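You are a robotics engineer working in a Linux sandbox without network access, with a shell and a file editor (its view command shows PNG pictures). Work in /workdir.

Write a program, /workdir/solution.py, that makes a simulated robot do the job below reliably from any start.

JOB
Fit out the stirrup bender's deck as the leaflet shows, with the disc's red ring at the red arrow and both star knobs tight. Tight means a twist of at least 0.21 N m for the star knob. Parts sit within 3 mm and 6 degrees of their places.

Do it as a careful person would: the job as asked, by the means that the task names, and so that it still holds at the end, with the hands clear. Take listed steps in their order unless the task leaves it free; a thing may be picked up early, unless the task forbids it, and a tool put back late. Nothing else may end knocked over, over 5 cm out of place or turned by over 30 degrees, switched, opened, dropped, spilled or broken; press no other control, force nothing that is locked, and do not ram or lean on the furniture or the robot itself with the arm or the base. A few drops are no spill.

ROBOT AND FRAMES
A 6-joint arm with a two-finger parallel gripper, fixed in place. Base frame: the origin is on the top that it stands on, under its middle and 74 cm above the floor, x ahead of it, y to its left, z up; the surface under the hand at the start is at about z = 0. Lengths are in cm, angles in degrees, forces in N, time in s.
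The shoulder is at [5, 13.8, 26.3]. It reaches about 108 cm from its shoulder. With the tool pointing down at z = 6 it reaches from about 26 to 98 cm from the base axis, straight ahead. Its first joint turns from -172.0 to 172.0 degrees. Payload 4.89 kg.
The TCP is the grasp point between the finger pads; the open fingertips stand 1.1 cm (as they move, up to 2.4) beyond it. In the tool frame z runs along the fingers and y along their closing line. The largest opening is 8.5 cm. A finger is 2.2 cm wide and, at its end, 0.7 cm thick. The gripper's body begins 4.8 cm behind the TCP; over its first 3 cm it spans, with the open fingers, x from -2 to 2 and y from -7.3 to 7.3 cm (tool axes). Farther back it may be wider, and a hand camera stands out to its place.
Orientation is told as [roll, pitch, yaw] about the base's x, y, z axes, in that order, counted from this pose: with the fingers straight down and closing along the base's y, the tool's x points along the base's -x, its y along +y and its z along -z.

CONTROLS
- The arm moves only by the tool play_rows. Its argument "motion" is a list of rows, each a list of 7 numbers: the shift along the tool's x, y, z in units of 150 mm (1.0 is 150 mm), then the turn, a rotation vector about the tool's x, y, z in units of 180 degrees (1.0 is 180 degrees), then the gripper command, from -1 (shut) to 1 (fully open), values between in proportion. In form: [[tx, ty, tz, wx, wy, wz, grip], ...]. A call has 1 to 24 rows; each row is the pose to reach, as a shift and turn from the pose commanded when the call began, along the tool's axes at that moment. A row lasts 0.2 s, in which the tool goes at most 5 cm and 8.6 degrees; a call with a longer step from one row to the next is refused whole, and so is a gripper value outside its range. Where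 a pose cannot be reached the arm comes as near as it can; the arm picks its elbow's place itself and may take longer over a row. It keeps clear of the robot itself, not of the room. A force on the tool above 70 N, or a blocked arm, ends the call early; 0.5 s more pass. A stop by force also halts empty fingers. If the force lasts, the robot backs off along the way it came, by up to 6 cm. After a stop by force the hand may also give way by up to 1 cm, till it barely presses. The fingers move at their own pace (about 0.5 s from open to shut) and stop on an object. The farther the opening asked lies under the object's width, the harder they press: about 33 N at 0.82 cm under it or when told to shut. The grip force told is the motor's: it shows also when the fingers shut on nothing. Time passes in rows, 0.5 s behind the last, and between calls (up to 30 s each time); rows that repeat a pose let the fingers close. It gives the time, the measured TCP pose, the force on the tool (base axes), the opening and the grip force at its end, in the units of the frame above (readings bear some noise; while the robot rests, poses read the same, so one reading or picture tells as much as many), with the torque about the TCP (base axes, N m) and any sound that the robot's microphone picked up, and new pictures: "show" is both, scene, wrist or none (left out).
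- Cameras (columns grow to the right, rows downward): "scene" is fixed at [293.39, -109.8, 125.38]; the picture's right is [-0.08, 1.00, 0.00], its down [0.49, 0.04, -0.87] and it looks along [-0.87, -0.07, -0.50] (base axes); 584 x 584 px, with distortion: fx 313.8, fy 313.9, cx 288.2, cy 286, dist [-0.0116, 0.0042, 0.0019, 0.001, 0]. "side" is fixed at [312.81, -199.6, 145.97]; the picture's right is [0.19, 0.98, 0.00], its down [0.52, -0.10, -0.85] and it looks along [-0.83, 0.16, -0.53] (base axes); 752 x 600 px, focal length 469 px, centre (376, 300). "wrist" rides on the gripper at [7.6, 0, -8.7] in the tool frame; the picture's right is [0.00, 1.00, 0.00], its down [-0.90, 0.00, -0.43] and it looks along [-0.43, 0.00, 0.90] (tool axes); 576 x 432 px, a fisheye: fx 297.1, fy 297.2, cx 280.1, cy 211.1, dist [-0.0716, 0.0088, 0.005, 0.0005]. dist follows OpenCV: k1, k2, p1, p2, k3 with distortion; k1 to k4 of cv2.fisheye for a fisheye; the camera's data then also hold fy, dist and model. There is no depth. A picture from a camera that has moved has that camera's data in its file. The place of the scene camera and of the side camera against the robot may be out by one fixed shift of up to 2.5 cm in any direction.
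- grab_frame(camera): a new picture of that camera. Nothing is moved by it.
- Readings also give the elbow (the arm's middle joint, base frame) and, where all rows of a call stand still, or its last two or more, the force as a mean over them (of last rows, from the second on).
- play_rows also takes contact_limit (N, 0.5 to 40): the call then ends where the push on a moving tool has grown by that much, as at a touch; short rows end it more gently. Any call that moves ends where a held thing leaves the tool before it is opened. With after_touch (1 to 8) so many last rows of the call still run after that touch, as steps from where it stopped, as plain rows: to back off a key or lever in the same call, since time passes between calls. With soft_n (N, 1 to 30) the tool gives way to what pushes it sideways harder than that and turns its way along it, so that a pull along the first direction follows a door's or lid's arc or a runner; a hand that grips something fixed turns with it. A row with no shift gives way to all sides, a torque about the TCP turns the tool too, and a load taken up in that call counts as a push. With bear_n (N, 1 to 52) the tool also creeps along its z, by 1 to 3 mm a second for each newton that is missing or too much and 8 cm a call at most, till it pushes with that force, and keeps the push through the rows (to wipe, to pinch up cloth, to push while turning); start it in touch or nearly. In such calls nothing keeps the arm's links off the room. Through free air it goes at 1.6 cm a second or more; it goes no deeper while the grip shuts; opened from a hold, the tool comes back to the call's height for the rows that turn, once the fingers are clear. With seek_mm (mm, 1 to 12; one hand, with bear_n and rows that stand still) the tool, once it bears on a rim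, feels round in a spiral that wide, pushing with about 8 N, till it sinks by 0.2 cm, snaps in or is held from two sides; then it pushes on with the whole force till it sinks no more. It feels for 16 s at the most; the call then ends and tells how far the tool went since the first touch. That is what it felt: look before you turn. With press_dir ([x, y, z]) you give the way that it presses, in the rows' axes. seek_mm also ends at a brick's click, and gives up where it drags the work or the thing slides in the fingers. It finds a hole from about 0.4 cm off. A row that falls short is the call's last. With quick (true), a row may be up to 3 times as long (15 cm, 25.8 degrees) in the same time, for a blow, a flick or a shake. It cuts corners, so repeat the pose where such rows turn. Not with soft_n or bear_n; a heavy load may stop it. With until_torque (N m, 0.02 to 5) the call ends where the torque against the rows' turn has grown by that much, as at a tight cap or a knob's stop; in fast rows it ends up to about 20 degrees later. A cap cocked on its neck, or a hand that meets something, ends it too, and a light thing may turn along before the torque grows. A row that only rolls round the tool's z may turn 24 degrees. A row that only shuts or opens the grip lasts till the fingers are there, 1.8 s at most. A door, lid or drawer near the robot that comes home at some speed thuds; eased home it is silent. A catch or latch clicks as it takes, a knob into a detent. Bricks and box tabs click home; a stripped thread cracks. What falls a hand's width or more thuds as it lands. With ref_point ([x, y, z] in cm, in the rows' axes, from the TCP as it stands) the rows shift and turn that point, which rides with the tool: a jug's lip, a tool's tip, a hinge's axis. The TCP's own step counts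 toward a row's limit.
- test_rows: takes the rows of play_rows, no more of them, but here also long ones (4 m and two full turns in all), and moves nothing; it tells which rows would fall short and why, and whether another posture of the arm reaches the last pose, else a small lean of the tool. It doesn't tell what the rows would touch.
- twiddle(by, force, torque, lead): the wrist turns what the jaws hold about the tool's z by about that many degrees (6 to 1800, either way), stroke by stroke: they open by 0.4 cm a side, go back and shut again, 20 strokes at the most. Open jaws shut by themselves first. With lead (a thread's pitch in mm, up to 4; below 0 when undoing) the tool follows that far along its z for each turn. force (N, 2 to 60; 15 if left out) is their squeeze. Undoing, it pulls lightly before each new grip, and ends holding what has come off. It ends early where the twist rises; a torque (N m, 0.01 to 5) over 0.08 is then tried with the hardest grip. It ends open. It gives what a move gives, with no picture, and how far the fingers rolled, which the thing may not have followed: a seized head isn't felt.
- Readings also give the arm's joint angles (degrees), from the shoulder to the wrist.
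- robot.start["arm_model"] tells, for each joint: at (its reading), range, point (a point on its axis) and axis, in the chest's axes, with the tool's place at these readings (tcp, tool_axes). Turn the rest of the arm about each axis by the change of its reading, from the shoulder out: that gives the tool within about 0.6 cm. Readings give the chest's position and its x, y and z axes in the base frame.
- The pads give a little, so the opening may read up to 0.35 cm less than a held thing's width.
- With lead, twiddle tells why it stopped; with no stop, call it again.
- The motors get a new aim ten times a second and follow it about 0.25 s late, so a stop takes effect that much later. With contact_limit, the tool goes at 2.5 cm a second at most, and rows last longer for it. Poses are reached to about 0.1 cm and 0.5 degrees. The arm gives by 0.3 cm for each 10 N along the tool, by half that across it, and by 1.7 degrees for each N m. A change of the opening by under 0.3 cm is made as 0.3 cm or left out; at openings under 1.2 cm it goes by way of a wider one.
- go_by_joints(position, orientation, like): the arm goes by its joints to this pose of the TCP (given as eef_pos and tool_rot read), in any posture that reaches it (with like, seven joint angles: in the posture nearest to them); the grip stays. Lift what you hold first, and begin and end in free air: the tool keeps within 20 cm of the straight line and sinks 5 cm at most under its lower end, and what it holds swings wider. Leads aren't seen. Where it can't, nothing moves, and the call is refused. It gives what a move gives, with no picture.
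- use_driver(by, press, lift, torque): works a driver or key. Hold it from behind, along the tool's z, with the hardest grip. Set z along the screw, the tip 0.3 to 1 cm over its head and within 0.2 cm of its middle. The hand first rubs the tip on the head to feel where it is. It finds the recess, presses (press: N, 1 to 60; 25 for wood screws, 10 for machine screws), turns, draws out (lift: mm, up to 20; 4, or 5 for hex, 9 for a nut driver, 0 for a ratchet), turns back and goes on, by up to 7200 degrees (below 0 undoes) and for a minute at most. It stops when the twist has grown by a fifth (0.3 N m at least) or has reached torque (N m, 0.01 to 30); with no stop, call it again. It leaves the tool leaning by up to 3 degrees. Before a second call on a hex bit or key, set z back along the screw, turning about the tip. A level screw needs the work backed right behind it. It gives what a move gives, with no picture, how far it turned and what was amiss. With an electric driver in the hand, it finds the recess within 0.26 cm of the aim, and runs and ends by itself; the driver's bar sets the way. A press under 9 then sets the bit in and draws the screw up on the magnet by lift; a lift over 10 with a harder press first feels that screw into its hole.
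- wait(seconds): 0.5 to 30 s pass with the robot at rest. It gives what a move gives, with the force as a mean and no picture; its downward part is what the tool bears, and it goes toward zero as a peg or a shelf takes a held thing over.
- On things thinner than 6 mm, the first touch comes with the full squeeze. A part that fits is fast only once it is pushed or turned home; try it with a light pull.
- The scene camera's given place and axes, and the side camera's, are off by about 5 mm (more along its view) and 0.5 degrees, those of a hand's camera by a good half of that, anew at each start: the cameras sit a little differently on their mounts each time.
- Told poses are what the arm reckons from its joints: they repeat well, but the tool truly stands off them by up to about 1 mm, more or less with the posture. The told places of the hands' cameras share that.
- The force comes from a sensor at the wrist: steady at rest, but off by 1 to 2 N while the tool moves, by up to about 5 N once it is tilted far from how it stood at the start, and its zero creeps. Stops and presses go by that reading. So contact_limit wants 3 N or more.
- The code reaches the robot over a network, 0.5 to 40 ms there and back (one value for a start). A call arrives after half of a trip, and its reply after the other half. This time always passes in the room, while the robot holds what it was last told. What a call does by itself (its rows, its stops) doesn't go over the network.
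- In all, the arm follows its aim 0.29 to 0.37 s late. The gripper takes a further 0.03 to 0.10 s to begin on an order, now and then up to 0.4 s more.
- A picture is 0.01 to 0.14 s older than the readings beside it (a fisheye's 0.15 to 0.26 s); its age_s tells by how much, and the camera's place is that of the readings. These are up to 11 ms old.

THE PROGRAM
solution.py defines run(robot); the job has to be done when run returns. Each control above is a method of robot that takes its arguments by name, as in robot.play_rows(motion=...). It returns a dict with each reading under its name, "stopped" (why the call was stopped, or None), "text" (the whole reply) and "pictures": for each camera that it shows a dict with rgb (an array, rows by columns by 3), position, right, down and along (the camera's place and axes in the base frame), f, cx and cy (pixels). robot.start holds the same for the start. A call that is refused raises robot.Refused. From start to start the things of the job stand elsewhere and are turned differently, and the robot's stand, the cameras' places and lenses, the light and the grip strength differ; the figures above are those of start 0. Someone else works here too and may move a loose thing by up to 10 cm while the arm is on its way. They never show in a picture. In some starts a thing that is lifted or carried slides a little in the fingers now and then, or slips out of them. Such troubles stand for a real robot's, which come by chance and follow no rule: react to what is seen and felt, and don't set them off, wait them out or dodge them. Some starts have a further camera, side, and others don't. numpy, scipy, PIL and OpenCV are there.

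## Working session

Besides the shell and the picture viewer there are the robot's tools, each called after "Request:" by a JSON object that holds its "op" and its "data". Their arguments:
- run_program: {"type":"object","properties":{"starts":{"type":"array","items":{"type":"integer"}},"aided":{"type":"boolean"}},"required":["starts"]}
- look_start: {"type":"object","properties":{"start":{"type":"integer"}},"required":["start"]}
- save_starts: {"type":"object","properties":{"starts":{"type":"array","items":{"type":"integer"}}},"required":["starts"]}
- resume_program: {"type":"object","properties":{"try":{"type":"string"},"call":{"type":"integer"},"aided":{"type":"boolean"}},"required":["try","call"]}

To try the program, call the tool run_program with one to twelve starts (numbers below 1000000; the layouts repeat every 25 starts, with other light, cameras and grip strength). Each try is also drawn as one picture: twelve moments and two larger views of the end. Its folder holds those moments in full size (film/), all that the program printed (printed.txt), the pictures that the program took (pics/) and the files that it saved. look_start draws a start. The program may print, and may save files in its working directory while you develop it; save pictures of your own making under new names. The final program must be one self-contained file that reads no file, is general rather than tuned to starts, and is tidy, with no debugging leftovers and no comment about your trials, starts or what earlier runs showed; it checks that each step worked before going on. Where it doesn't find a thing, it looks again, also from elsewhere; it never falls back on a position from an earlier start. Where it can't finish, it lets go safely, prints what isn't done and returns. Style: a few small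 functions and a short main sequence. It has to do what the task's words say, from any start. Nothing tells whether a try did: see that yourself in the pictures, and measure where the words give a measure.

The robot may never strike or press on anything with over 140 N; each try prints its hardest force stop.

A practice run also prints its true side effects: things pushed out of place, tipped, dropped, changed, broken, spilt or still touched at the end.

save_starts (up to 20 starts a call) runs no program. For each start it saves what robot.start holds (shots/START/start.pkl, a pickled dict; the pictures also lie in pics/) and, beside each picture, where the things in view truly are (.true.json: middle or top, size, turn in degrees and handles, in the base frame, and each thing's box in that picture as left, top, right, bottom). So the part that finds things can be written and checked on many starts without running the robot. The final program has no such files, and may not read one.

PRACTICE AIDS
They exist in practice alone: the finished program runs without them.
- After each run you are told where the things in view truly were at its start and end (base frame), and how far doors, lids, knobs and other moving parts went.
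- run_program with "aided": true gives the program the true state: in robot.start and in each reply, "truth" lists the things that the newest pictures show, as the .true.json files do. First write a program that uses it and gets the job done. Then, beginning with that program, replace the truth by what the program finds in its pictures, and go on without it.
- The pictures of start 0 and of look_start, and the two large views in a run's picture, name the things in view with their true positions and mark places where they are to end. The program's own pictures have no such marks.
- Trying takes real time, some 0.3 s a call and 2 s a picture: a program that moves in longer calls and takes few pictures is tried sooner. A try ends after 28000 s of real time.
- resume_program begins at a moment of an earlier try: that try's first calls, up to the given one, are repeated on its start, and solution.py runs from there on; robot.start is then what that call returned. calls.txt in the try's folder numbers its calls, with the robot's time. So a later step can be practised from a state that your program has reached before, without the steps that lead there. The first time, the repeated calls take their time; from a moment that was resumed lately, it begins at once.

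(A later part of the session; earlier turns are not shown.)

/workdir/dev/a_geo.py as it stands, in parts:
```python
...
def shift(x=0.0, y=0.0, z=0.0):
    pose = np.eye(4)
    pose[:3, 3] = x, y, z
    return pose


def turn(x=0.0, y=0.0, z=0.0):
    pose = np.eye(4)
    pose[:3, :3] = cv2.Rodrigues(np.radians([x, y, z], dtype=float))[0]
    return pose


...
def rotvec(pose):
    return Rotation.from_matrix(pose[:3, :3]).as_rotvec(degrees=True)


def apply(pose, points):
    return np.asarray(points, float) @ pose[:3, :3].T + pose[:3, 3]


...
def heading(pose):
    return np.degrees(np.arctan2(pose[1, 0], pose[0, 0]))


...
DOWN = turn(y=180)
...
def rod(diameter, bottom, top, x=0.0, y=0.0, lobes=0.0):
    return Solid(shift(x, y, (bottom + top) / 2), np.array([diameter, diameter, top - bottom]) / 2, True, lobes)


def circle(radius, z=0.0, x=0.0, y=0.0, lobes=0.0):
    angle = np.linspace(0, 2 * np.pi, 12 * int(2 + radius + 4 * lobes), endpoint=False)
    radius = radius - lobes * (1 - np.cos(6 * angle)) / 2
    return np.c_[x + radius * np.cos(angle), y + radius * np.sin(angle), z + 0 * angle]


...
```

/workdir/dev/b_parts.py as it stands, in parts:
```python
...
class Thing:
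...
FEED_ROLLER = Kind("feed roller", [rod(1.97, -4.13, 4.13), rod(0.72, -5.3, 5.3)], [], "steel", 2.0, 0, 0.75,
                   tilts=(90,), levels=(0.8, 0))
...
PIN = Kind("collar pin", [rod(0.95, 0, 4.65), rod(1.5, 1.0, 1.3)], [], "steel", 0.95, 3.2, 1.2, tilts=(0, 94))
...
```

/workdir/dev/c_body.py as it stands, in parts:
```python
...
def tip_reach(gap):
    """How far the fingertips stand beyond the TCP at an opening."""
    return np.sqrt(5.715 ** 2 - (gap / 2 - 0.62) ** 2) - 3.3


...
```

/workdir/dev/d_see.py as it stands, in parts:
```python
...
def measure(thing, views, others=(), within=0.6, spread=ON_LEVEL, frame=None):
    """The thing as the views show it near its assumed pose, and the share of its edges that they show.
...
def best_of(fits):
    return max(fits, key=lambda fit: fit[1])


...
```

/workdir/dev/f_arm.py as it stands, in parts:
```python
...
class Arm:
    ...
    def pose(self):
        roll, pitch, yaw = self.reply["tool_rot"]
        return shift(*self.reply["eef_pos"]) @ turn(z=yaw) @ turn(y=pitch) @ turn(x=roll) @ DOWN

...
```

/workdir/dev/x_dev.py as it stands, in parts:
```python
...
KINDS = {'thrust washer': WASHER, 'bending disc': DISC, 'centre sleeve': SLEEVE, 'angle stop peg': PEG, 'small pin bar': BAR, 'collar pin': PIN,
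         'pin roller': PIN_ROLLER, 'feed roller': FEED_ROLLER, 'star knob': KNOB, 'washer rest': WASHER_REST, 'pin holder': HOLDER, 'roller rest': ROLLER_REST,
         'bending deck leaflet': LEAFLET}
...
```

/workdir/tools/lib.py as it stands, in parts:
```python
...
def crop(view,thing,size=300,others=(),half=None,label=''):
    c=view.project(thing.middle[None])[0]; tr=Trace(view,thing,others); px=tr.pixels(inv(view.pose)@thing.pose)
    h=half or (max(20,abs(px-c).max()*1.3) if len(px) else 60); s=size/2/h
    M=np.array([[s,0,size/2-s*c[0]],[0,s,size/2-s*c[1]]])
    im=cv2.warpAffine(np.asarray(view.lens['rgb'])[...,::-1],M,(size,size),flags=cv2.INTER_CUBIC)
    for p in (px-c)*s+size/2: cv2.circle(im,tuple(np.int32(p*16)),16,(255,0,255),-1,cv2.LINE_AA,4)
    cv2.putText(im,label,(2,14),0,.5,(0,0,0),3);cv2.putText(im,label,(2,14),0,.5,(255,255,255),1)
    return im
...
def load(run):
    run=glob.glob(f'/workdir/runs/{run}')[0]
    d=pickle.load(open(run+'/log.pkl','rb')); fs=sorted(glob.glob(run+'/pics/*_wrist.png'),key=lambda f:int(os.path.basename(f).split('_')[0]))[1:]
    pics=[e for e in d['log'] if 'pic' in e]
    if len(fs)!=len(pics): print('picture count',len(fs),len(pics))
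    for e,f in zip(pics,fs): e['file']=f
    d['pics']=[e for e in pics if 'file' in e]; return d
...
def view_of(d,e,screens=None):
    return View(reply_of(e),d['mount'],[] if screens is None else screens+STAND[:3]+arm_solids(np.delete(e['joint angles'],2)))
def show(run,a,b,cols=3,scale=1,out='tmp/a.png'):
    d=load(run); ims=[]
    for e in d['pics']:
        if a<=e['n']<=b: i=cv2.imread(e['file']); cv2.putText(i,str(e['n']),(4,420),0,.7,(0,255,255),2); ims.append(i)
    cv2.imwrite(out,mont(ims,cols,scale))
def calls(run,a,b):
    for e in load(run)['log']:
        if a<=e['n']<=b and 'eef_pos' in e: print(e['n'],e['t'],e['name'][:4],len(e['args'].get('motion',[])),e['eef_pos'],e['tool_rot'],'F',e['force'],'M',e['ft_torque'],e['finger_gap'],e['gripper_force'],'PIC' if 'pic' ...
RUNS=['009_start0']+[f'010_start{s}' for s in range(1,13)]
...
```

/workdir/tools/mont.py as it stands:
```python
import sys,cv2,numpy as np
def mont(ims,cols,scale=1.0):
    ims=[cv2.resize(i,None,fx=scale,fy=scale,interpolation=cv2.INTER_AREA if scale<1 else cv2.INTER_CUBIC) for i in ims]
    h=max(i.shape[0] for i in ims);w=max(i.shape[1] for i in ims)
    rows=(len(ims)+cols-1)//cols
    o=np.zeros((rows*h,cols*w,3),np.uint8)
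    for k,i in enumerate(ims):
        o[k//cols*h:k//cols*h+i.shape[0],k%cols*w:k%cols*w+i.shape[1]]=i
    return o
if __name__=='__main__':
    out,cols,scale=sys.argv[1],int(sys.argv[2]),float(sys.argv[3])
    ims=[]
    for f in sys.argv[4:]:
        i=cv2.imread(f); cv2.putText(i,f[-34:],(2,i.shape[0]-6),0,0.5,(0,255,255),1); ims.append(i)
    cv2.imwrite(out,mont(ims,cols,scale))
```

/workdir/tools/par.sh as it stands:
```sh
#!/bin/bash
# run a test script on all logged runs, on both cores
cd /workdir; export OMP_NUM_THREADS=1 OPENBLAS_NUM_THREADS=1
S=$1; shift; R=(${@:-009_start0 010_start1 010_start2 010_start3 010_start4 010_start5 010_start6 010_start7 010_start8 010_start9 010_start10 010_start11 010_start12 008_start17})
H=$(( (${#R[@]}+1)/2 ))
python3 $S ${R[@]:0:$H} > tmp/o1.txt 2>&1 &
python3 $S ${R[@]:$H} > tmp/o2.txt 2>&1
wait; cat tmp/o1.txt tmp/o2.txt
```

```bash
cd /workdir && cat > tmp/s.py <<'E'
exec(open('/workdir/tools/lib.py').read())
show('011_start17',405,432,3,0.9)
calls('011_start17',414,432)
calls('011_start17',148,156)
E
python3 tmp/s.py | cut -c1-330; grep "find" runs/011_start17/dev.txt | head -30 | cut -c1-150
```

```text
414 990.5 play 2 [40.85, 12.44, 4.44] [-0.3, -0.2, -89.4] F [0.0, 0.2, 0.2] M [0.0, -0.03, -0.01] 1.2 0.0  
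415 991.8 play 2 [40.85, 12.44, 4.44] [-0.3, -0.2, -89.4] F [0.2, 0.3, 0.6] M [0.0, -0.02, -0.01] 0.96 39.2  
416 993.1 play 3 [40.81, 12.44, 5.91] [-0.3, -0.2, -89.4] F [-0.1, -0.2, -0.5] M [0.07, -0.06, -0.03] 0.96 38.9  
417 995.2 play 7 [40.86, 12.45, 12.47] [-0.3, -0.2, -89.4] F [0.3, 0.1, 0.1] M [0.02, -0.01, -0.04] 0.96 38.5  
418 996.1 play 1 [40.86, 12.45, 12.46] [-0.3, -0.2, -89.4] F [0.0, 0.0, 0.3] M [0.03, -0.05, -0.04] 0.96 39.0 PIC 
420 1000.9 play 20 [39.64, 17.38, 12.22] [0.0, 0.2, 42.1] F [0.0, -0.3, 0.4] M [0.09, -0.04, -0.03] 0.96 38.9  
421 1003.4 play 9 [39.01, 19.17, 12.14] [0.2, 0.0, 89.9] F [0.2, -0.5, 0.0] M [0.12, -0.01, -0.03] 0.96 39.1  
422 1004.3 play 1 [39.01, 19.17, 12.15] [0.2, 0.0, 89.9] F [0.1, -0.4, -0.2] M [0.1, -0.03, -0.03] 0.96 38.7 PIC 
423 1006.0 play 3 [38.97, 19.65, 11.83] [0.0, 16.3, 89.8] F [0.0, -0.3, 0.3] M [0.12, -0.01, -0.04] 0.96 38.5  
424 1007.5 play 4 [39.01, 19.66, 10.31] [0.0, 16.2, 89.8] F [0.0, 0.3, 1.1] M [0.06, 0.0, -0.01] 0.96 38.6  
425 1010.8 play 19 [38.98, 19.68, 8.95] [0.0, 16.2, 89.8] F [0.5, 0.5, 1.4] M [0.06, 0.04, -0.03] 0.96 38.3  ['stopped in row 14: the force on the tool changed by as much as was asked; the commanded po']
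426 1028.1 play 6 [38.97, 19.68, 8.93] [-0.3, 15.9, 88.8] F [3.0, 2.2, 8.8] M [-0.06, -0.11, 0.0] 0.96 39.1  ['the tool went since the first touch: [-0.02, -0.01, -0.02]']
427 1029.0 play 1 [38.95, 19.67, 8.93] [-0.2, 15.9, 88.8] F [2.4, 2.1, 8.7] M [-0.07, -0.08, -0.01] 0.96 38.5 PIC 
428 1030.7 play 2 [38.92, 19.67, 8.94] [-0.1, 15.9, 88.8] F [0.5, 0.7, 0.8] M [-0.01, 0.06, -0.05] 2.04 0.0  
429 1031.8 play 2 [38.8, 19.66, 10.15] [-0.1, 15.9, 89.7] F [0.7, 0.8, 0.6] M [-0.03, 0.09, -0.07] 2.04 0.0  
430 1033.5 play 5 [38.86, 20.73, 14.18] [-0.1, 15.9, 89.7] F [0.3, 0.8, 0.4] M [-0.06, 0.04, -0.07] 2.04 0.0  
431 1034.4 play 1 [38.87, 20.73, 14.19] [-0.1, 15.9, 89.7] F [0.3, 0.7, 0.7] M [-0.02, 0.03, -0.07] 2.04 0.0 PIC 
432 1035.9 play 2 [38.87, 20.73, 14.18] [-0.1, 15.9, 89.7] F [-0.1, 0.8, 0.6] M [-0.04, -0.02, -0.06] 8.48 0.0  
148 236.5 play 14 [-0.27, 23.84, 10.44] [5.4, 14.2, 119.5] F [0.2, 0.2, 1.5] M [0.03, 0.03, -0.03] 8.52 0.1  
149 237.4 play 1 [-0.27, 23.87, 10.43] [5.4, 14.2, 119.5] F [0.0, 0.4, 1.4] M [0.0, 0.01, -0.02] 8.52 0.1 PIC 
151 240.4 play 8 [4.5, 18.65, 10.75] [0.2, 45.1, 81.0] F [1.3, 1.8, 2.6] M [0.06, 0.13, -0.1] 8.52 0.1  
152 241.9 play 2 [4.49, 18.62, 10.83] [0.2, 45.1, 81.1] F [1.4, 2.0, 2.6] M [0.06, 0.14, -0.1] 4.04 0.1  
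153 244.4 play 19 [4.08, 15.85, 7.95] [0.2, 45.1, 81.1] F [1.2, 2.0, 2.5] M [0.06, 0.11, -0.08] 4.04 0.1  ['out of reach, approached as far as the arm can: row 9 (row 9: the arm would meet the robot']
154 245.5 play 2 [4.07, 15.85, 9.09] [0.2, 45.1, 81.1] F [1.9, 1.5, 2.3] M [0.07, 0.19, -0.17] 4.04 0.0  ['out of reach, approached as far as the arm can: row 2 (row 2: the arm would meet the robot']
155 247.3 play 6 [4.7, 19.81, 13.48] [0.2, 45.1, 81.1] F [1.2, 2.1, 2.2] M [0.01, 0.12, -0.09] 4.04 0.1  
156 248.6 play 2 [4.7, 19.81, 13.48] [0.2, 45.1, 81.1] F [1.2, 2.2, 2.2] M [-0.01, 0.13, -0.1] 8.48 0.0  
[32] find_leaflet -> 10s
[63] find bending disc False -> bending disc@[ -4.92 -21.29 0.58]t0 2s
[63] find pin bar False -> pin bar@[-36.14 19.37 0.79]t0 4s
[63] find pin bar False -> pin bar@[-35.19 -8.07 0.79]t0 4s
[63] find feed roller False -> feed roller@[23.14 16.77 1.78]t90 8s
[63] find feed roller False -> feed roller@[21.66 11.83 1.79]t90 7s
[63] find thrust washer False -> thrust washer@[-21.39 15.58 1.36]t0 6s
[63] find centre sleeve False -> centre sleeve@[-12.89 17.1 1.27]t0 3s
[63] find star knob False -> star knob@[ 43.16 -11.52 1.55]t0 3s
[63] find star knob False -> star knob@[47.74 1.11 1.55]t0 3s
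[63] find stop peg False -> stop peg@[ 33.39 -11.53 2.86]t0 3s
[63] find pin roller False -> pin roller@[22.28 -4.85 1.27]t0 3s
[63] find pin roller False -> pin roller@[ 27.84 -17.28 1.27]t0 3s
[63] find pin holder False -> pin holder@[26.98 2.99 0.77]t0 4s
[63] find roller rest False -> roller rest@[22.33 14.08 0.24]t0 6s
[63] find washer rest False -> washer rest@[-21.39 15.58 0.59]t0 4s
[63] find collar pin False -> collar pin@[35.12 11.97 2.33]t0 8s
[63] find collar pin False -> collar pin@[ 1.89 -9.97 2.32]t0 7s
[95] find thrust washer True -> thrust washer@[-17.21 14.9 0.17]t0 true-est [ 0.01 -0.03 0.03] tilt 0 4s
[171] find pin bar True -> pin bar@[-39.56 -3.11 0.78]t0 true-est [-0.02 0.05 0.01] tilt 0 8s
[447] find collar pin True -> collar pin@[-11.1 5.23 0.67]t94 true-est [11.31 -7.95 5.92] tilt 39 10s
[467] find collar pin True -> collar pin@[10.05 -7.17 0.68]t94 true-est [-9.82 4.48 5.92] tilt 39 13s
[487] find collar pin True -> collar pin@[ 5.3 -9.06 3.83]t0 true-est [29.84 20.96 -1.42] tilt 0 10s
[513] find collar pin True -> collar pin@[13.25 5.06 0.68]t94 true-est [-13.03 -7.74 5.92] tilt 39 14s
[531] find collar pin True -> collar pin@[4.37 8.69 3.82]t0 true-est [ -4.16 -11.39 2.78] tilt 39 12s
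[557] find collar pin True -> collar pin@[14.09 -2.19 2.18]t94 true-est [-13.87 -0.49 4.42] tilt 39 14s
[575] find collar pin True -> collar pin@[14.07 -2.45 0.68]t94 true-est [-13.85 -0.24 5.92] tilt 39 11s
[593] find collar pin True -> collar pin@[ 4.54 -7.65 3.21]t16 true-est [-4.31 4.95 3.39] tilt 39 10s
[619] find collar pin True -> collar pin@[14.13 2.23 2.18]t94 true-est [-13.91 -4.91 4.42] tilt 39 11s
[637] find collar pin True -> collar pin@[14.1 1.25 0.68]t94 true-est [-13.88 -3.93 5.92] tilt 39 11s
```

View /workdir/tmp/a.png

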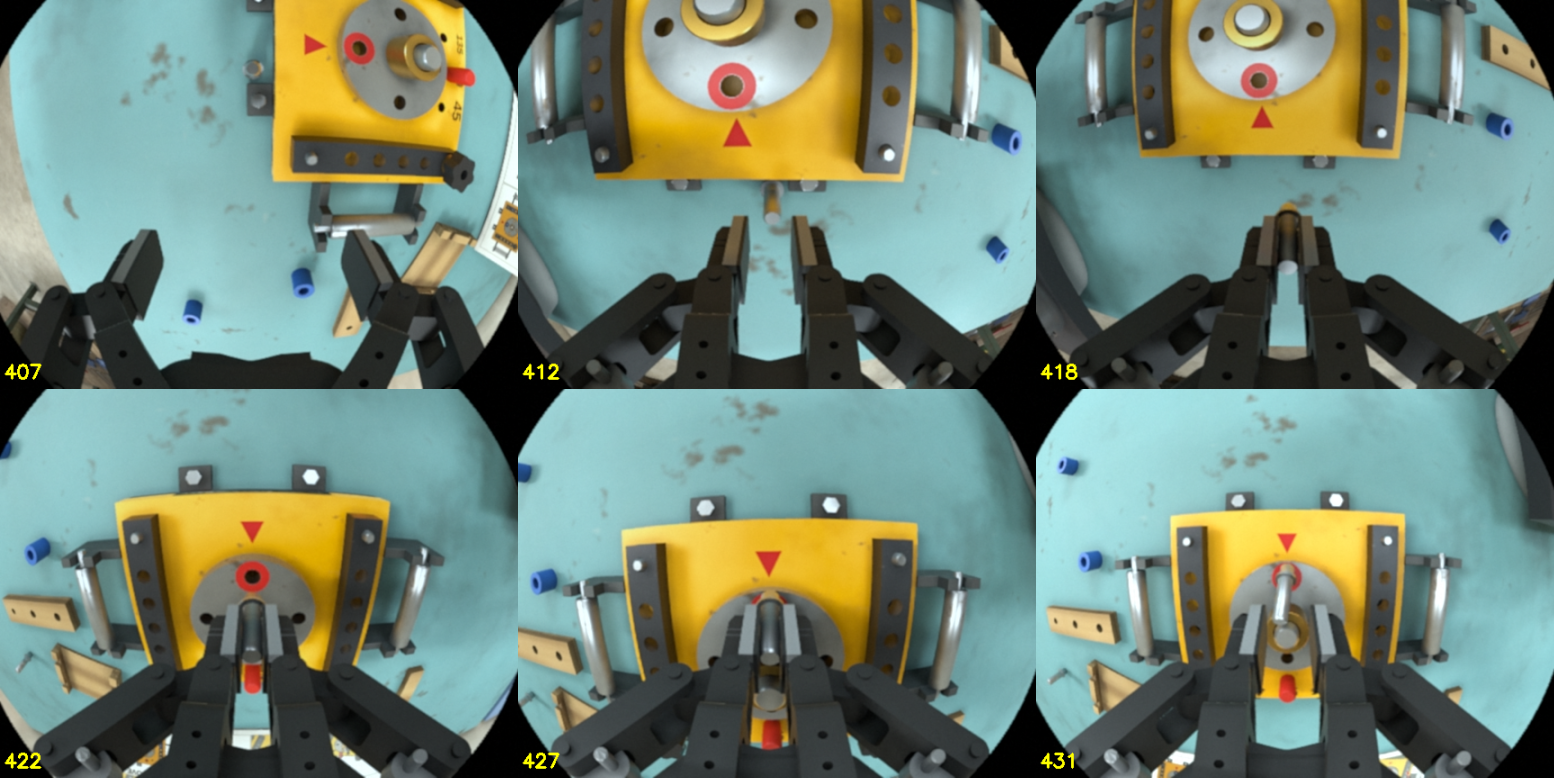

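```bash
cd /workdir && cat tools/t_hand.py tools/r_hand.py; for s in 2 8 20; do grep check_hold runs/011_start$s/dev.txt | awk -F'true-est' '{print $1, $2}' | grep -E "t[1-9][0-9]? |\[[^]]*(0\.[2-9]|[1-9]\.)[^]]*\] tilt" | grep -v "t90" | cut -c1-140; done
```

```text
exec(open('/workdir/tools/lib.py').read())
def tool_of(e):
    r,p,y=e['tool_rot']; return shift(*e['eef_pos'])@turn(z=y)@turn(y=p)@turn(x=r)@DOWN
out=[]
for r in sys.argv[1:]:
    if r[:3]!='010': continue
    d=load(r)
    for e in d['pics']:
        if e.get('tag') not in ('lifted','above'): continue
        kind=[k for k in KINDS.values() if k.name==e['kind']][0]; th=Thing(kind,e['pose']); v=view_of(d,e); tool=tool_of(e)
        T=sorted([t for t in e['truth'] if KINDS.get(t['name']) is kind],key=lambda t:norm(t['centre']-th.middle))
        if not T: continue
        size=T[0]['size']; c=apply(th.pose,(0,0,0 if kind is FEED_ROLLER else size[2]/2))
        frame=shift(*apply(th.pose,(0,0,kind.grip)))@turn(z=heading(tool@turn(z=90))-90)
        res=[]
        for drop in np.arange(0,kind.depth+1.1,0.25):
            g=Thing(kind,shift(z=-drop)@th.pose)
            res.append(measure(g,[v],within=0,spread=(.05,.05,.3,.2,2,.2),frame=frame))
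        m,s=max(res,key=lambda p:p[1])
        cm=apply(m.pose@inv(th.pose),c); rot=rotvec(inv(frame)@m.pose@inv(th.pose)@frame)
        out.append((r,e['n'],e['tag'],kind.name,(T[0]['centre']-c)@frame[:3,:3],T[0]['tilt'],(cm-c)@frame[:3,:3],rot,s,res[0][1]))
pickle.dump(out,open('tmp/hand_'+sys.argv[1]+'.pkl','wb'))
import pickle,glob,numpy as np
np.set_printoptions(suppress=True,precision=2,linewidth=170)
R=[x for f in glob.glob('/workdir/tmp/hand_*.pkl') for x in pickle.load(open(f,'rb'))]
for k in sorted({x[3] for x in R}):
  for tag in ('lifted','above'):
    X=[x for x in R if x[3]==k and x[2]==tag and abs(x[4][2])<.2]
    e=np.array([x[6]-x[4] for x in X]); p=np.array([x[7][1] for x in X]); s=np.array([x[8] for x in X])
    print(f'{k:14s}{tag:7s}',len(X),'bias',e.mean(0),'sd',e.std(0),'max',abs(e).max(0),'pivot',p.mean().round(1),p.std().round(1),'share',s.min().round(2),np.median(s).round(2))
for x in R:
    if abs(x[4][2])>=.2: print(x[0][4:],*x[1:6],'->',x[6],x[7].round(1),round(float(x[8]),2),round(float(x[9]),2))
[386] check_hold -> collar pin@[17.01 -1.53 10.37]t1   [-0.05 0.06 0.04] tilt 0 1s
```

```bash
cd /workdir && python3 tools/r_hand.py; cat > tmp/s.py <<'E'
exec(open('/workdir/tools/lib.py').read())
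for r in RUNS+['011_start2','011_start8','011_start17','011_start20']:
    d=load(r); L=[e for e in d['log'] if 'eef_pos' in e]
    for i,e in enumerate(L):
        if 'left the tool' in e['text']:
            j=i
            while L[j-1]['gripper_force']>10 and j>0: j-=1
            print(r,e['n'],'gap',L[j]['finger_gap'],'t since grip',round(e['t']-L[j]['t'],1),'moved',(np.array(e['eef_pos'])-L[j]['eef_pos']).round(1))
E
python3 tmp/s.py
```

```text
bending disc  lifted  10 bias [-0.01 -0.01  0.01] sd [0.04 0.04 0.04] max [0.09 0.07 0.07] pivot -0.5 0.4 share 0.59 0.71
bending disc  above   10 bias [ 0.02 -0.    0.02] sd [0.03 0.05 0.04] max [0.09 0.07 0.08] pivot -0.4 0.4 share 0.5 0.76
centre sleeve lifted  11 bias [ 0.02 -0.01 -0.04] sd [0.06 0.03 0.06] max [0.14 0.06 0.18] pivot -0.9 0.4 share 0.55 0.77
centre sleeve above   11 bias [ 0.   -0.02 -0.02] sd [0.06 0.03 0.1 ] max [0.11 0.06 0.18] pivot -0.6 0.5 share 0.6 0.67
collar pin    lifted  20 bias [-0.02 -0.01  0.05] sd [0.07 0.05 0.08] max [0.19 0.12 0.2 ] pivot -1.3 1.3 share 0.18 0.61
collar pin    above   20 bias [-0.03 -0.02 -0.03] sd [0.08 0.04 0.2 ] max [0.21 0.08 0.66] pivot -0.7 1.0 share 0.4 0.56
feed roller   lifted  20 bias [-0.02  0.01 -0.01] sd [0.1  0.04 0.14] max [0.26 0.08 0.32] pivot 0.9 1.0 share 0.3 0.46
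feed roller   above   20 bias [-0.01 -0.   -0.01] sd [0.09 0.05 0.11] max [0.27 0.08 0.23] pivot 0.7 1.3 share 0.37 0.5
pin bar       lifted  19 bias [ 0.   -0.   -0.04] sd [0.04 0.05 0.03] max [0.09 0.1  0.11] pivot -0.0 0.2 share 0.66 0.78
pin bar       above   20 bias [ 0.   -0.01 -0.02] sd [0.05 0.05 0.04] max [0.1  0.11 0.11] pivot -0.2 0.7 share 0.71 0.8
pin roller    lifted  16 bias [ 0.01  0.01 -0.01] sd [0.05 0.03 0.05] max [0.09 0.05 0.12] pivot -0.6 0.7 share 0.52 0.69
pin roller    above   16 bias [ 0.03 -0.01 -0.03] sd [0.04 0.04 0.05] max [0.11 0.09 0.1 ] pivot -0.8 0.7 share 0.58 0.72
star knob     lifted  18 bias [ 0.03 -0.02 -0.04] sd [0.04 0.04 0.04] max [0.09 0.1  0.11] pivot 0.1 0.5 share 0.54 0.79
star knob     above   18 bias [ 0.04 -0.01 -0.05] sd [0.04 0.04 0.03] max [0.11 0.09 0.12] pivot 0.0 0.5 share 0.43 0.76
stop peg      lifted  10 bias [ 0.01 -0.02 -0.07] sd [0.04 0.04 0.03] max [0.06 0.12 0.1 ] pivot -1.2 0.2 share 0.64 0.75
stop peg      above   10 bias [ 0.03 -0.02 -0.09] sd [0.02 0.04 0.05] max [0.07 0.1  0.19] pivot -0.8 0.3 share 0.57 0.63
thrust washer lifted  12 bias [ 0.02 -0.03 -0.04] sd [0.06 0.05 0.05] max [0.14 0.13 0.13] pivot 0.2 0.3 share 0.58 0.65
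thrust washer above   11 bias [ 0.04 -0.01 -0.01] sd [0.04 0.03 0.05] max [0.09 0.06 0.09] pivot 0.3 0.4 share 0.56 0.65
start3 159 lifted pin bar [ 0.49  0.07 -2.32] 29 -> [ 0.11  0.   -1.77] [ 0.  -2.3 -0. ] 0.24 0.1
start4 124 lifted bending disc [-0.46  0.05 -1.41] 11 -> [ 0.01 -0.05 -2.12] [-0.1  0.3  0. ] 0.21 0.18
start4 128 above bending disc [-0.39 -0.01 -1.08] 5 -> [ 0.01  0.11 -2.5 ] [0.1 0.1 0. ] 0.22 0.13
start4 311 lifted stop peg [-0.02 -0.02 -0.74] 0 -> [ 0.02 -0.01 -0.82] [-0.  -0.9 -0. ] 0.76 0.26
start4 315 above stop peg [-0.04  0.04 -0.62] 0 -> [ 0.01 -0.01 -0.8 ] [ 0.   0.2 -0. ] 0.7 0.2
start8 263 lifted feed roller [-0.02  0.01 -0.24] 11 -> [-0.02 -0.02 -0.13] [-0.   1.4  0. ] 0.5 0.3
start8 267 above feed roller [-0.01 -0.02 -0.32] 11 -> [ 0.01  0.04 -0.46] [ 0.  -1.1 -0. ] 0.46 0.44
start11 159 lifted pin bar [ 0.08 -0.03 -0.23] 3 -> [-0.01 -0.04 -0.21] [ 0.  -3.1 -0. ] 0.8 0.8
start11 371 lifted collar pin [ 0.02 -0.   -1.49] 1 -> [ 0.06 -0.09 -1.5 ] [-0.1 -1.6 -0. ] 0.67 0.32
start11 375 above collar pin [-0.05  0.02 -1.68] 1 -> [-0.02 -0.05 -1.62] [-0.   0.5 -0. ] 0.51 0.41
010_start3 161 gap 2.21 t since grip 7.2 moved [ 28.2 -22.8   9.5]
010_start3 319 gap 3.0 t since grip 2.4 moved [-0.  -0.   5.3]
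010_start4 73 gap 4.59 t since grip 1.3 moved [-0.  -0.   1.5]
010_start4 360 gap 2.99 t since grip 2.6 moved [-0.   0.   6.2]
010_start6 336 gap 1.0 t since grip 3.1 moved [-0.  0.  8.]
010_start7 77 gap 4.6 t since grip 6.0 moved [11.2 -1.1  8.1]
010_start8 364 gap 0.99 t since grip 3.0 moved [-0.1  0.   8. ]
010_start8 389 gap 2.2 t since grip 3.0 moved [-0.   0.1  8. ]
010_start9 99 gap 1.57 t since grip 2.4 moved [ 0.6 -0.1  5.4]
010_start10 74 gap 4.6 t since grip 1.2 moved [-0.   0.   1.5]
010_start10 148 gap 2.2 t since grip 1.3 moved [0.  0.  1.5]
010_start10 269 gap 1.96 t since grip 3.2 moved [-0.  0.  8.]
011_start17 76 gap 4.44 t since grip 2.6 moved [-0.  -0.   3.8]
```

```bash
cd /workdir && cat > tmp/s.py <<'E'
exec(open('/workdir/tools/lib.py').read())
d=load('011_start17')
e=[e for e in d['pics'] if e['n']==431][0]
for t in e['truth']:
    if t['name'] in('collar pin','feed roller'): print(t)
d=load('010_start8')
for e in d['pics'][-3:]:
  for t in e['truth']:
    if t['name'] in('collar pin','pin roller') and t['tilt']>20: print(t)
E
python3 tmp/s.py; cat tools/t_survey.py tools/t_lying.py
```

```text
{'name': 'collar pin', 'centre': [74.1, 34.4, 2.4], 'size': [1.5, 1.5, 4.7], 'yaw': -48.0, 'tilt': 0, 'foot_top_z': [0.0, 4.7]}
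{'name': 'feed roller', 'centre': [25.4, 22.5, 3.6], 'size': [2.0, 10.6, 2.0], 'yaw': 180.0, 'tilt': 11, 'foot_top_z': [2.4, 4.8]}
{'name': 'collar pin', 'centre': [39.2, 19.8, 6.6], 'size': [1.5, 1.5, 4.7], 'yaw': -97.0, 'tilt': 39, 'foot_top_z': [4.3, 9.0]}
{'name': 'feed roller', 'centre': [52.7, 22.6, 3.6], 'size': [2.0, 10.6, 2.0], 'yaw': 180.0, 'tilt': 11, 'foot_top_z': [2.4, 4.8]}
{'name': 'pin roller', 'centre': [47.0, 20.7, 1.1], 'size': [2.2, 2.2, 2.6], 'yaw': -24.0, 'tilt': 90, 'foot_top_z': [-0.4, 2.6]}
{'name': 'collar pin', 'centre': [33.3, 15.9, 0.7], 'size': [1.5, 1.5, 4.7], 'yaw': 18.0, 'tilt': 94, 'foot_top_z': [-0.3, 1.7]}
{'name': 'pin roller', 'centre': [47.0, 20.7, 1.1], 'size': [2.2, 2.2, 2.6], 'yaw': -24.0, 'tilt': 90, 'foot_top_z': [-0.4, 2.6]}
{'name': 'collar pin', 'centre': [33.3, 15.9, 0.7], 'size': [1.5, 1.5, 4.7], 'yaw': 18.0, 'tilt': 94, 'foot_top_z': [-0.3, 1.7]}
{'name': 'pin roller', 'centre': [47.0, 20.7, 1.1], 'size': [2.2, 2.2, 2.6], 'yaw': -24.0, 'tilt': 90, 'foot_top_z': [-0.4, 2.6]}
{'name': 'collar pin', 'centre': [33.3, 15.9, 0.7], 'size': [1.5, 1.5, 4.7], 'yaw': 18.0, 'tilt': 94, 'foot_top_z': [-0.3, 1.7]}
exec(open('/workdir/tools/lib.py').read())
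class R: start=None
for r in sys.argv[1:]:
    d,views,things=survey_of(r,False); D=d['deck']; t0=time.time()
    R.start=views[0].reply; cell=Cell(R); cell.mount=d['mount']; cell.fixed=[Thing(k,D) for k in (DECK,FITTINGS)]
    leaf=[t for t in things if t.kind is LEAFLET][0]
    first=[v for v in views if abs(apply(inv(D),v.pose[:3,3])[0])<22 and apply(inv(D),v.pose[:3,3])[1]>-9 and 'leaflet' not in v.reply]
    L=spot_leaflet(Area(first,D,50,42),cell.solids())
    o=f'{r} leaflet {len(first)} '+(f'{(inv(leaf.pose)@L.pose)[:2,3].round(1)} {heading(inv(leaf.pose)@L.pose):.1f} s{measure(L,first,within=0)[1]:.2f}' if L else 'NONE')+f' t{time.time()-t0:.0f}'
    L=L or leaf; cell.fixed+=[L,Thing(LEAFLET_PROP,L.pose)]; cell.screens=cell.screens+L.solids
    views=[cell.view_of(v.reply) for v in views]
    area=Area(views,D@shift(y=5),62,40); take_stock(cell,area,False)
    for t in cell.loose:
        T=min([x for x in things if x.kind is t.kind],key=lambda x:norm(x.middle-t.middle)); e=norm(T.middle-t.middle)
        if e>.25: o+=f' | {t.kind.name} err {e:.1f} at {apply(inv(D),t.middle).round()}'
        if t.kind is DISC: o+=f' disc {heading(inv(T.pose)@t.pose):.0f}'
    print(o,'missing',[k.name for k in cell.missing()],len(area.bare_spots()),f't{time.time()-t0:.0f}',flush=True)
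__name__='x'
exec(open('/workdir/tools/t_plan.py').read())
D,things=layout(sys.argv[1]); L=[t for t in things if t.kind is LEAFLET][0]
sol=STAND+[s for t in things+[Thing(DECK,D),Thing(FITTINGS,D),Thing(LEAFLET_PROP,L.pose)] if t.kind in (DECK,FITTINGS,LEAFLET,LEAFLET_PROP,HOLDER,ROLLER_REST,WASHER_REST) for s in t.solids]
g=plan_grid(D,45,25,0,2).reshape(-1,3); spots=g[clearance(g,sol)>5]
for kind in (KNOB,PEG,SLEEVE,PIN,PIN_ROLLER,FEED_ROLLER,WASHER):
    seated=Thing(kind,D@[s for s in SEATS if s.kind is kind][0].pose)
    for tilt in kind.tilts[len(kind.tilts)>1:]:
        o=[]
        for wall in (0,1):
            t0=time.time(); th=Thing(kind,D@shift(0,-18)@turn(y=tilt)).resting()
            if wall: th=Thing(kind,D@shift(0,(-8.5 if kind is not FEED_ROLLER else -10.7)-apply(inv(D),th.points)[:,1].max())@inv(D)@th.pose)
            for k in range(4):
                mv=plan_move(th,alike(seated),sol,2 if kind is KNOB else 25)
                if mv: o.append(f'seat l{lean(mv[0].pick):.0f}'); break
                mv=plan_aside(th,spots,sol)
                if not mv: o.append('FAIL'); break
                th=Thing(kind,mv[1]); o.append(f'l{lean(mv[0].pick):.0f}w{mv[0].width:.1f}c{mv[0].cost:.0f}>l{lean(mv[1]@inv(mv[0].held.pose)):.0f} tilt{np.degrees(np.arccos(mv[1][2,2].clip(-1,1))):.0f}')
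            o.append(f't{time.time()-t0:.0f} ||')
        print(kind.name,tilt,*o,flush=True)
```

```bash
cd /workdir && cat > tools/t_hand2.py <<'E'
exec(open('/workdir/tools/lib.py').read())
def tool_of(e):
    r,p,y=e['tool_rot']; return shift(*e['eef_pos'])@turn(z=y)@turn(y=p)@turn(x=r)@DOWN
def fits(th,v,tool):
    kind=th.kind
    frame=shift(*apply(th.pose,(0,0,kind.grip)))@turn(z=heading(tool@turn(z=90))-90); res=[]
    for swing,drop in product((0,-7,7,-14,14,-21,21),np.arange(-1.5,kind.depth+1.1,0.25)):
        m,s=measure(Thing(kind,frame@turn(y=swing)@shift(z=-drop)@inv(frame)@th.pose),[v],within=0,spread=(.05,.05,.3,.2,2.5,.2),frame=frame)
        ch=inv(frame)@m.pose@inv(th.pose)@frame
        res.append((swing,drop,-ch[2,3],rotvec(ch)[1],s))
    stiff=[measure(Thing(kind,shift(z=-drop)@th.pose),[v],within=0,spread=(.05,.05,.03,.2,.3,.2))[1] for drop in (0,-.5,-1,-1.5)]
    return np.array(res),stiff
out=[]
for r in sys.argv[1:]:
    d=load(r)
    for e in d['pics']:
        tool=tool_of(e)
        if r[:3]=='010':
            if e.get('tag') not in ('lifted','above') or e['kind'] not in ('collar pin','feed roller','bending disc'): continue
            kind=[k for k in KINDS.values() if k.name==e['kind']][0]; th=Thing(kind,e['pose'])
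        else:
            if abs(e['finger_gap']-.96)>.1 or e['gripper_force']<10: continue
            kind=PIN; th=Thing(PIN,tool@shift(z=tip_reach(.95)-1.2)@DOWN@shift(z=-3.2))
        T=sorted([t for t in e['truth'] if KINDS.get(t['name']) is kind],key=lambda t:norm(t['centre']-th.middle))
        if not T: continue
        c=apply(th.pose,(0,0,0 if kind is FEED_ROLLER else T[0]['size'][2]/2))
        out.append((r,e['n'],kind.name,c[2]-T[0]['centre'][2],T[0]['tilt'],*fits(th,view_of(d,e),tool)))
pickle.dump(out,open('tmp/hand2_'+sys.argv[1]+'.pkl','wb'))
E
time tools/par.sh tools/t_hand2.py 010_start{1..12} 011_start{2,8,17,20}
cat > tools/r_hand2.py <<'E'
import pickle,glob,numpy as np
np.set_printoptions(suppress=True,precision=2,linewidth=170)
R=[x for f in glob.glob('/workdir/tmp/hand2_*.pkl') for x in pickle.load(open(f,'rb'))]
for r,n,k,dz,tilt,F,stiff in sorted(R,key=lambda x:x[2]):
    ok=(abs(F[:,2]-dz)<.3)&(abs(abs(F[:,3])-(tilt if k!='feed roller' else 0))<4); pl=F[:,2]>-.4
    good=F[ok,4].max() if ok.any() else 0
    a=F[~ok&pl&(abs(F[:,3])<5)]; b=F[~ok&pl&(abs(F[:,3])>=5)]
    a=a[a[:,4].argmax()]; b=b[b[:,4].argmax()]
    if max(a[4],b[4])>good-.02 or dz>.25: print(r[4:],n,k[:6],f'dz{dz:.2f} t{tilt} stiff{stiff[0]:.2f} good{good:.2f} straight',a[2:],'swung',b[2:])
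print(len(R))
E
python3 tools/r_hand2.py
```

```text
start4 124 bendin dz1.41 t11 stiff0.15 good0.80 straight [2.09 0.45 0.21] swung [ 0.96 18.29  0.36]
start4 128 bendin dz1.08 t5 stiff0.11 good0.52 straight [ 2.6  -0.35  0.21] swung [1.76 6.85 0.33]
start1 364 collar dz-0.01 t0 stiff0.37 good0.50 straight [0.8  0.33 0.31] swung [0.14 7.46 0.5 ]
start2 337 collar dz-0.00 t0 stiff0.12 good0.52 straight [0.6  1.64 0.3 ] swung [-0.32 15.72  0.6 ]
start4 441 collar dz0.05 t0 stiff0.40 good0.52 straight [ 1.24 -0.49  0.29] swung [ 0.12 10.25  0.67]
start5 332 collar dz-0.08 t0 stiff0.61 good0.56 straight [ 0.77 -0.06  0.4 ] swung [-0.32 11.2   0.62]
start5 357 collar dz-0.10 t0 stiff0.30 good0.47 straight [0.81 0.42 0.4 ] swung [0.05 8.23 0.56]
start6 393 collar dz0.14 t0 stiff0.44 good0.47 straight [ 0.26 -4.92  0.43] swung [0.05 5.33 0.49]
start9 363 collar dz0.05 t0 stiff0.25 good0.46 straight [-0.37  0.29  0.37] swung [  0.91 -15.19   0.44]
start9 394 collar dz-0.04 t0 stiff0.25 good0.49 straight [ 0.86 -0.2   0.37] swung [0.05 7.92 0.62]
start10 401 collar dz0.02 t0 stiff0.34 good0.60 straight [ 0.15 -4.19  0.43] swung [-0.23 -7.97  0.59]
start11 350 collar dz0.11 t0 stiff0.15 good0.56 straight [0.63 0.24 0.71] swung [ 0.18 -6.54  0.65]
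start11 371 collar dz1.49 t1 stiff0.22 good0.67 straight [1.03 1.02 0.49] swung [0.59 5.51 0.53]
start11 375 collar dz1.68 t1 stiff0.10 good0.51 straight [1.37 0.19 0.43] swung [ 2.56 -8.12  0.5 ]
start12 351 collar dz0.02 t0 stiff0.10 good0.36 straight [-0.34 -0.27  0.51] swung [-0.    8.13  0.63]
start17 418 collar dz0.10 t0 stiff0.45 good0.57 straight [-0.21 -4.99  0.48] swung [  0.9  -16.25   0.64]
start17 422 collar dz-0.01 t0 stiff0.48 good0.47 straight [-0.37  4.88  0.48] swung [  0.72 -16.2    0.68]
start17 427 collar dz0.05 t19 stiff0.56 good0.38 straight [0.13 1.83 0.61] swung [  1.93 -11.18   0.54]
start20 364 collar dz-0.01 t0 stiff0.36 good0.48 straight [0.9  1.54 0.26] swung [-0.09 -7.15  0.54]
start1 263 feed r dz-0.03 t11 stiff0.40 good0.47 straight [ 0.29 -1.46  0.42] swung [ 0.67 -6.25  0.47]
start3 270 feed r dz0.02 t11 stiff0.34 good0.42 straight [ 0.56 -1.57  0.31] swung [ 0.99 -7.62  0.42]
start5 225 feed r dz0.03 t11 stiff0.29 good0.30 straight [-0.27  1.2   0.37] swung [  1.91 -22.06   0.36]
start5 229 feed r dz-0.05 t11 stiff0.36 good0.37 straight [-0.26  4.51  0.34] swung [ 0.47 -6.71  0.49]
start5 252 feed r dz-0.01 t10 stiff0.32 good0.38 straight [0.06 4.54 0.39] swung [  1.55 -13.86   0.36]
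start6 236 feed r dz0.07 t11 stiff0.49 good0.49 straight [0.28 4.67 0.44] swung [ 0.87 -7.59  0.51]
start6 240 feed r dz0.02 t11 stiff0.52 good0.53 straight [0.57 0.89 0.39] swung [ 0.73 -6.57  0.52]
start6 261 feed r dz-0.04 t11 stiff0.37 good0.48 straight [0.06 4.38 0.5 ] swung [ 0.82 -7.49  0.42]
start6 265 feed r dz0.01 t11 stiff0.33 good0.51 straight [ 0.59 -1.44  0.43] swung [ 0.75 -5.9   0.53]
start8 242 feed r dz-0.00 t11 stiff0.37 good0.47 straight [-0.07  4.82  0.44] swung [ 0.91 -8.97  0.48]
start8 267 feed r dz0.32 t11 stiff0.40 good0.48 straight [ 0.63 -0.72  0.44] swung [ 1.12 -7.69  0.48]
start9 264 feed r dz-0.08 t12 stiff0.32 good0.37 straight [ 0.57 -4.72  0.39] swung [ 0.65 -5.03  0.43]
start9 287 feed r dz0.04 t10 stiff0.38 good0.39 straight [0.27 4.2  0.31] swung [-0.04  5.09  0.4 ]
start10 295 feed r dz-0.01 t11 stiff0.29 good0.37 straight [-0.32  0.2   0.26] swung [ 0.33 -5.69  0.36]
start10 299 feed r dz-0.00 t11 stiff0.38 good0.48 straight [-0.32  1.2   0.45] swung [-0.26  5.76  0.47]
123
real	0m33.637s
user	0m58.923s
sys	0m0.312s
```

```bash
cd /workdir && cat > tmp/s.py <<'E'
exec(open('/workdir/tools/lib.py').read())
def tool_of(e):
    r,p,y=e['tool_rot']; return shift(*e['eef_pos'])@turn(z=y)@turn(y=p)@turn(x=r)@DOWN
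ims=[]
for r,n in [('011_start17',418),('011_start17',422),('010_start11',350),('010_start12',351),('010_start2',337),('010_start11',371),('010_start11',375),('010_start5',229)]:
    d=load(r); e=[e for e in d['pics'] if e['n']==n][0]; tool=tool_of(e)
    th=Thing(PIN if n!=229 else FEED_ROLLER,e['pose']) if 'pose' in e else Thing(PIN,tool@shift(z=tip_reach(.95)-1.2)@DOWN@shift(z=-3.2))
    if n in(371,375): th=Thing(PIN,shift(z=-1.55)@th.pose)
    ims.append(crop(view_of(d,e),th,390,half=55 if n!=229 else None,label=f'{r[9:]} {n}'))
cv2.imwrite('tmp/a.png',mont(ims,4,1))
E
python3 tmp/s.py
```

```text
(no output)
```

View /workdir/tmp/a.png

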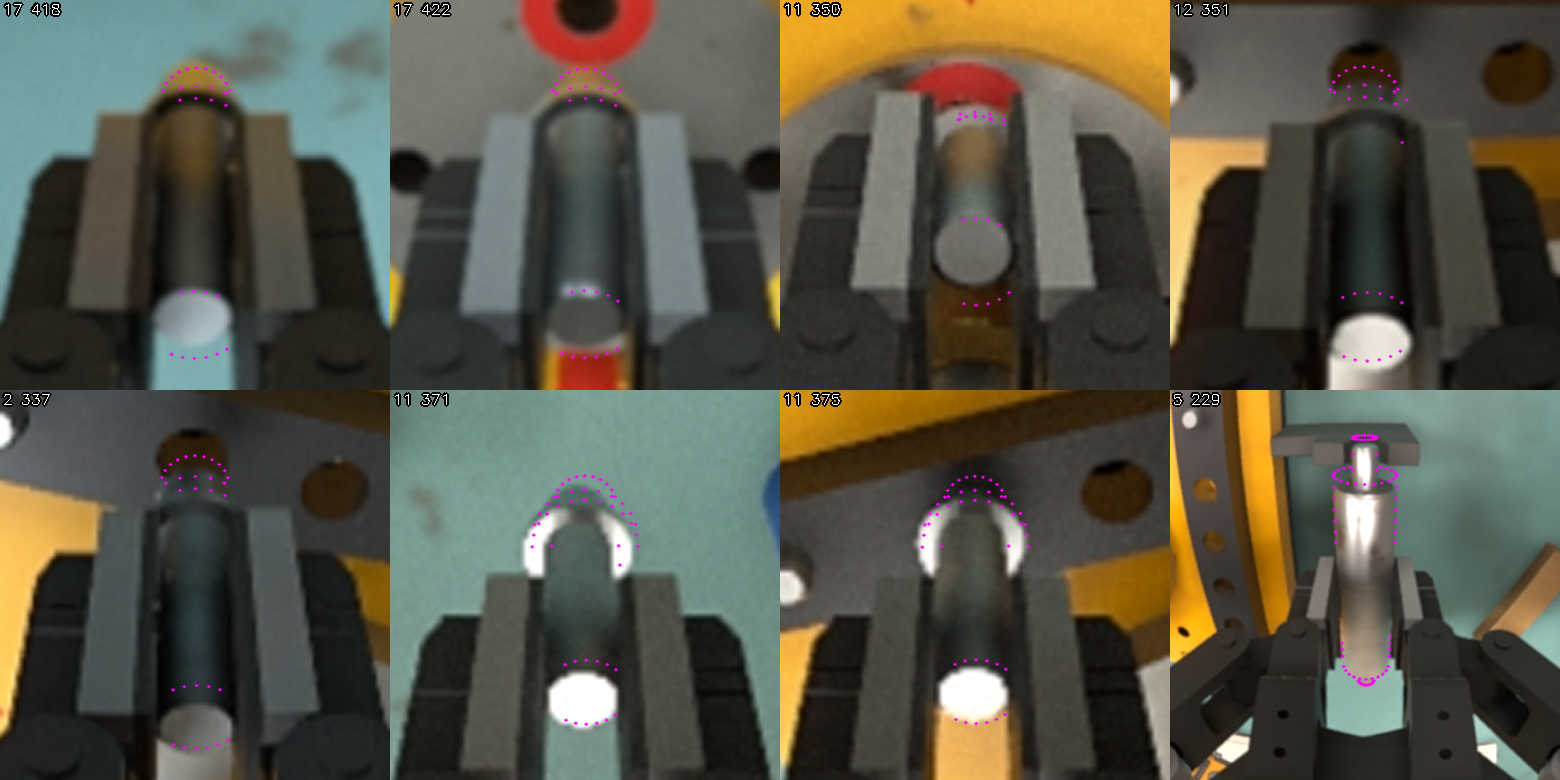

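```bash
cd /workdir && cat > tmp/s.py <<'E'
exec(open('/workdir/tools/lib.py').read())
def tool_of(e):
    r,p,y=e['tool_rot']; return shift(*e['eef_pos'])@turn(z=y)@turn(y=p)@turn(x=r)@DOWN
S={'collar pin':[],'feed roller':[]}
for r in RUNS[1:]:
    d=load(r)
    for e in d['pics']:
        if e.get('tag') in ('lifted','above') and e['kind'] in S and e['finger_gap']>.9 and not (r=='010_start11' and e['n']>360): S[e['kind']].append((e['pose'],view_of(d,e),tool_of(e)))
def test(k,name):
    R=[]
    for pose,v,tool in S[k.name]:
        th=Thing(k,pose); frame=shift(*apply(th.pose,(0,0,k.grip)))@turn(z=heading(tool@turn(z=90))-90)
        m,s=best_of(measure(Thing(k,shift(z=dz)@pose),[v],within=0,spread=(.08,.05,.3,.2,2.5,.2),frame=frame) for dz in (-.2,0,.2))
        ch=inv(frame)@m.pose@inv(th.pose)@frame; R.append((*ch[:3,3],rotvec(ch)[1],s))
    R=np.array(R); print(name,R.mean(0),R.std(0),R[:,4].min())
import copy
test(PIN,'old')
for r,top,c0,c1 in [(.39,4.6,1.0,1.3),(.36,4.6,1.0,1.3),(.42,4.6,1,1.3),(.39,4.6,1.1,1.3),(.39,4.6,1.15,1.35),(.39,4.6,1.05,1.25)]:
    k=copy.copy(PIN); k.solids=[rod(.95,.1,top),rod(1.5,c0,c1)]; k.marks=[circle(r,4.7)]; test(k,(r,top,c0,c1))
test(FEED_ROLLER,'old')
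for a,b,c in [(1.97,4.05,5.3),(1.97,4.0,5.2),(2,4.1,5.2),(2,4.2,5.25),(1.97,3.9,5.2)]:
    k=copy.copy(FEED_ROLLER); k.solids=[rod(a,-b,b),rod(.72,-c,c)]; test(k,(a,b,c))
E
python3 tmp/s.py
```

```text
old [ 0.01 -0.01  0.05 -1.07  0.6 ] [0.02 0.01 0.1  1.16 0.08] 0.4566470682621002
(0.39, 4.6, 1.0, 1.3) [ 0.02 -0.01  0.03 -0.23  0.67] [0.02 0.02 0.09 0.55 0.07] 0.464267373085022
(0.36, 4.6, 1.0, 1.3) [-0.   -0.    0.06 -0.44  0.68] [0.02 0.02 0.09 0.64 0.07] 0.48936372995376587
(0.42, 4.6, 1, 1.3) [ 0.03 -0.02  0.01 -0.28  0.62] [0.02 0.01 0.1  0.66 0.07] 0.41715100407600403
(0.39, 4.6, 1.1, 1.3) [ 0.02 -0.01  0.02 -0.2   0.67] [0.02 0.02 0.1  0.63 0.07] 0.4942457973957062
(0.39, 4.6, 1.15, 1.35) [ 0.02 -0.01  0.03 -0.17  0.66] [0.02 0.02 0.1  0.61 0.07] 0.5066980719566345
(0.39, 4.6, 1.05, 1.25) [ 0.02 -0.01  0.02 -0.21  0.65] [0.02 0.02 0.1  0.6  0.09] 0.47420796751976013
old [-0.02  0.    0.04  0.88  0.47] [0.06 0.02 0.12 0.99 0.06] 0.3248720169067383
(1.97, 4.05, 5.3) [ 0.    0.   -0.07 -0.09  0.5 ] [0.04 0.02 0.12 0.74 0.07] 0.3714004456996918
(1.97, 4.0, 5.2) [-0.01  0.   -0.01 -0.1   0.49] [0.06 0.02 0.17 1.17 0.05] 0.3601769208908081
(2, 4.1, 5.2) [-0.02  0.   -0.1   0.56  0.41] [0.06 0.02 0.1  1.02 0.04] 0.2961699664592743
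(2, 4.2, 5.25) [-0.02 -0.   -0.07  0.91  0.41] [0.05 0.02 0.11 0.76 0.05] 0.2997174859046936
(1.97, 3.9, 5.2) [-0.04 -0.   -0.05 -1.16  0.57] [0.06 0.02 0.12 0.83 0.08] 0.4171304702758789
```

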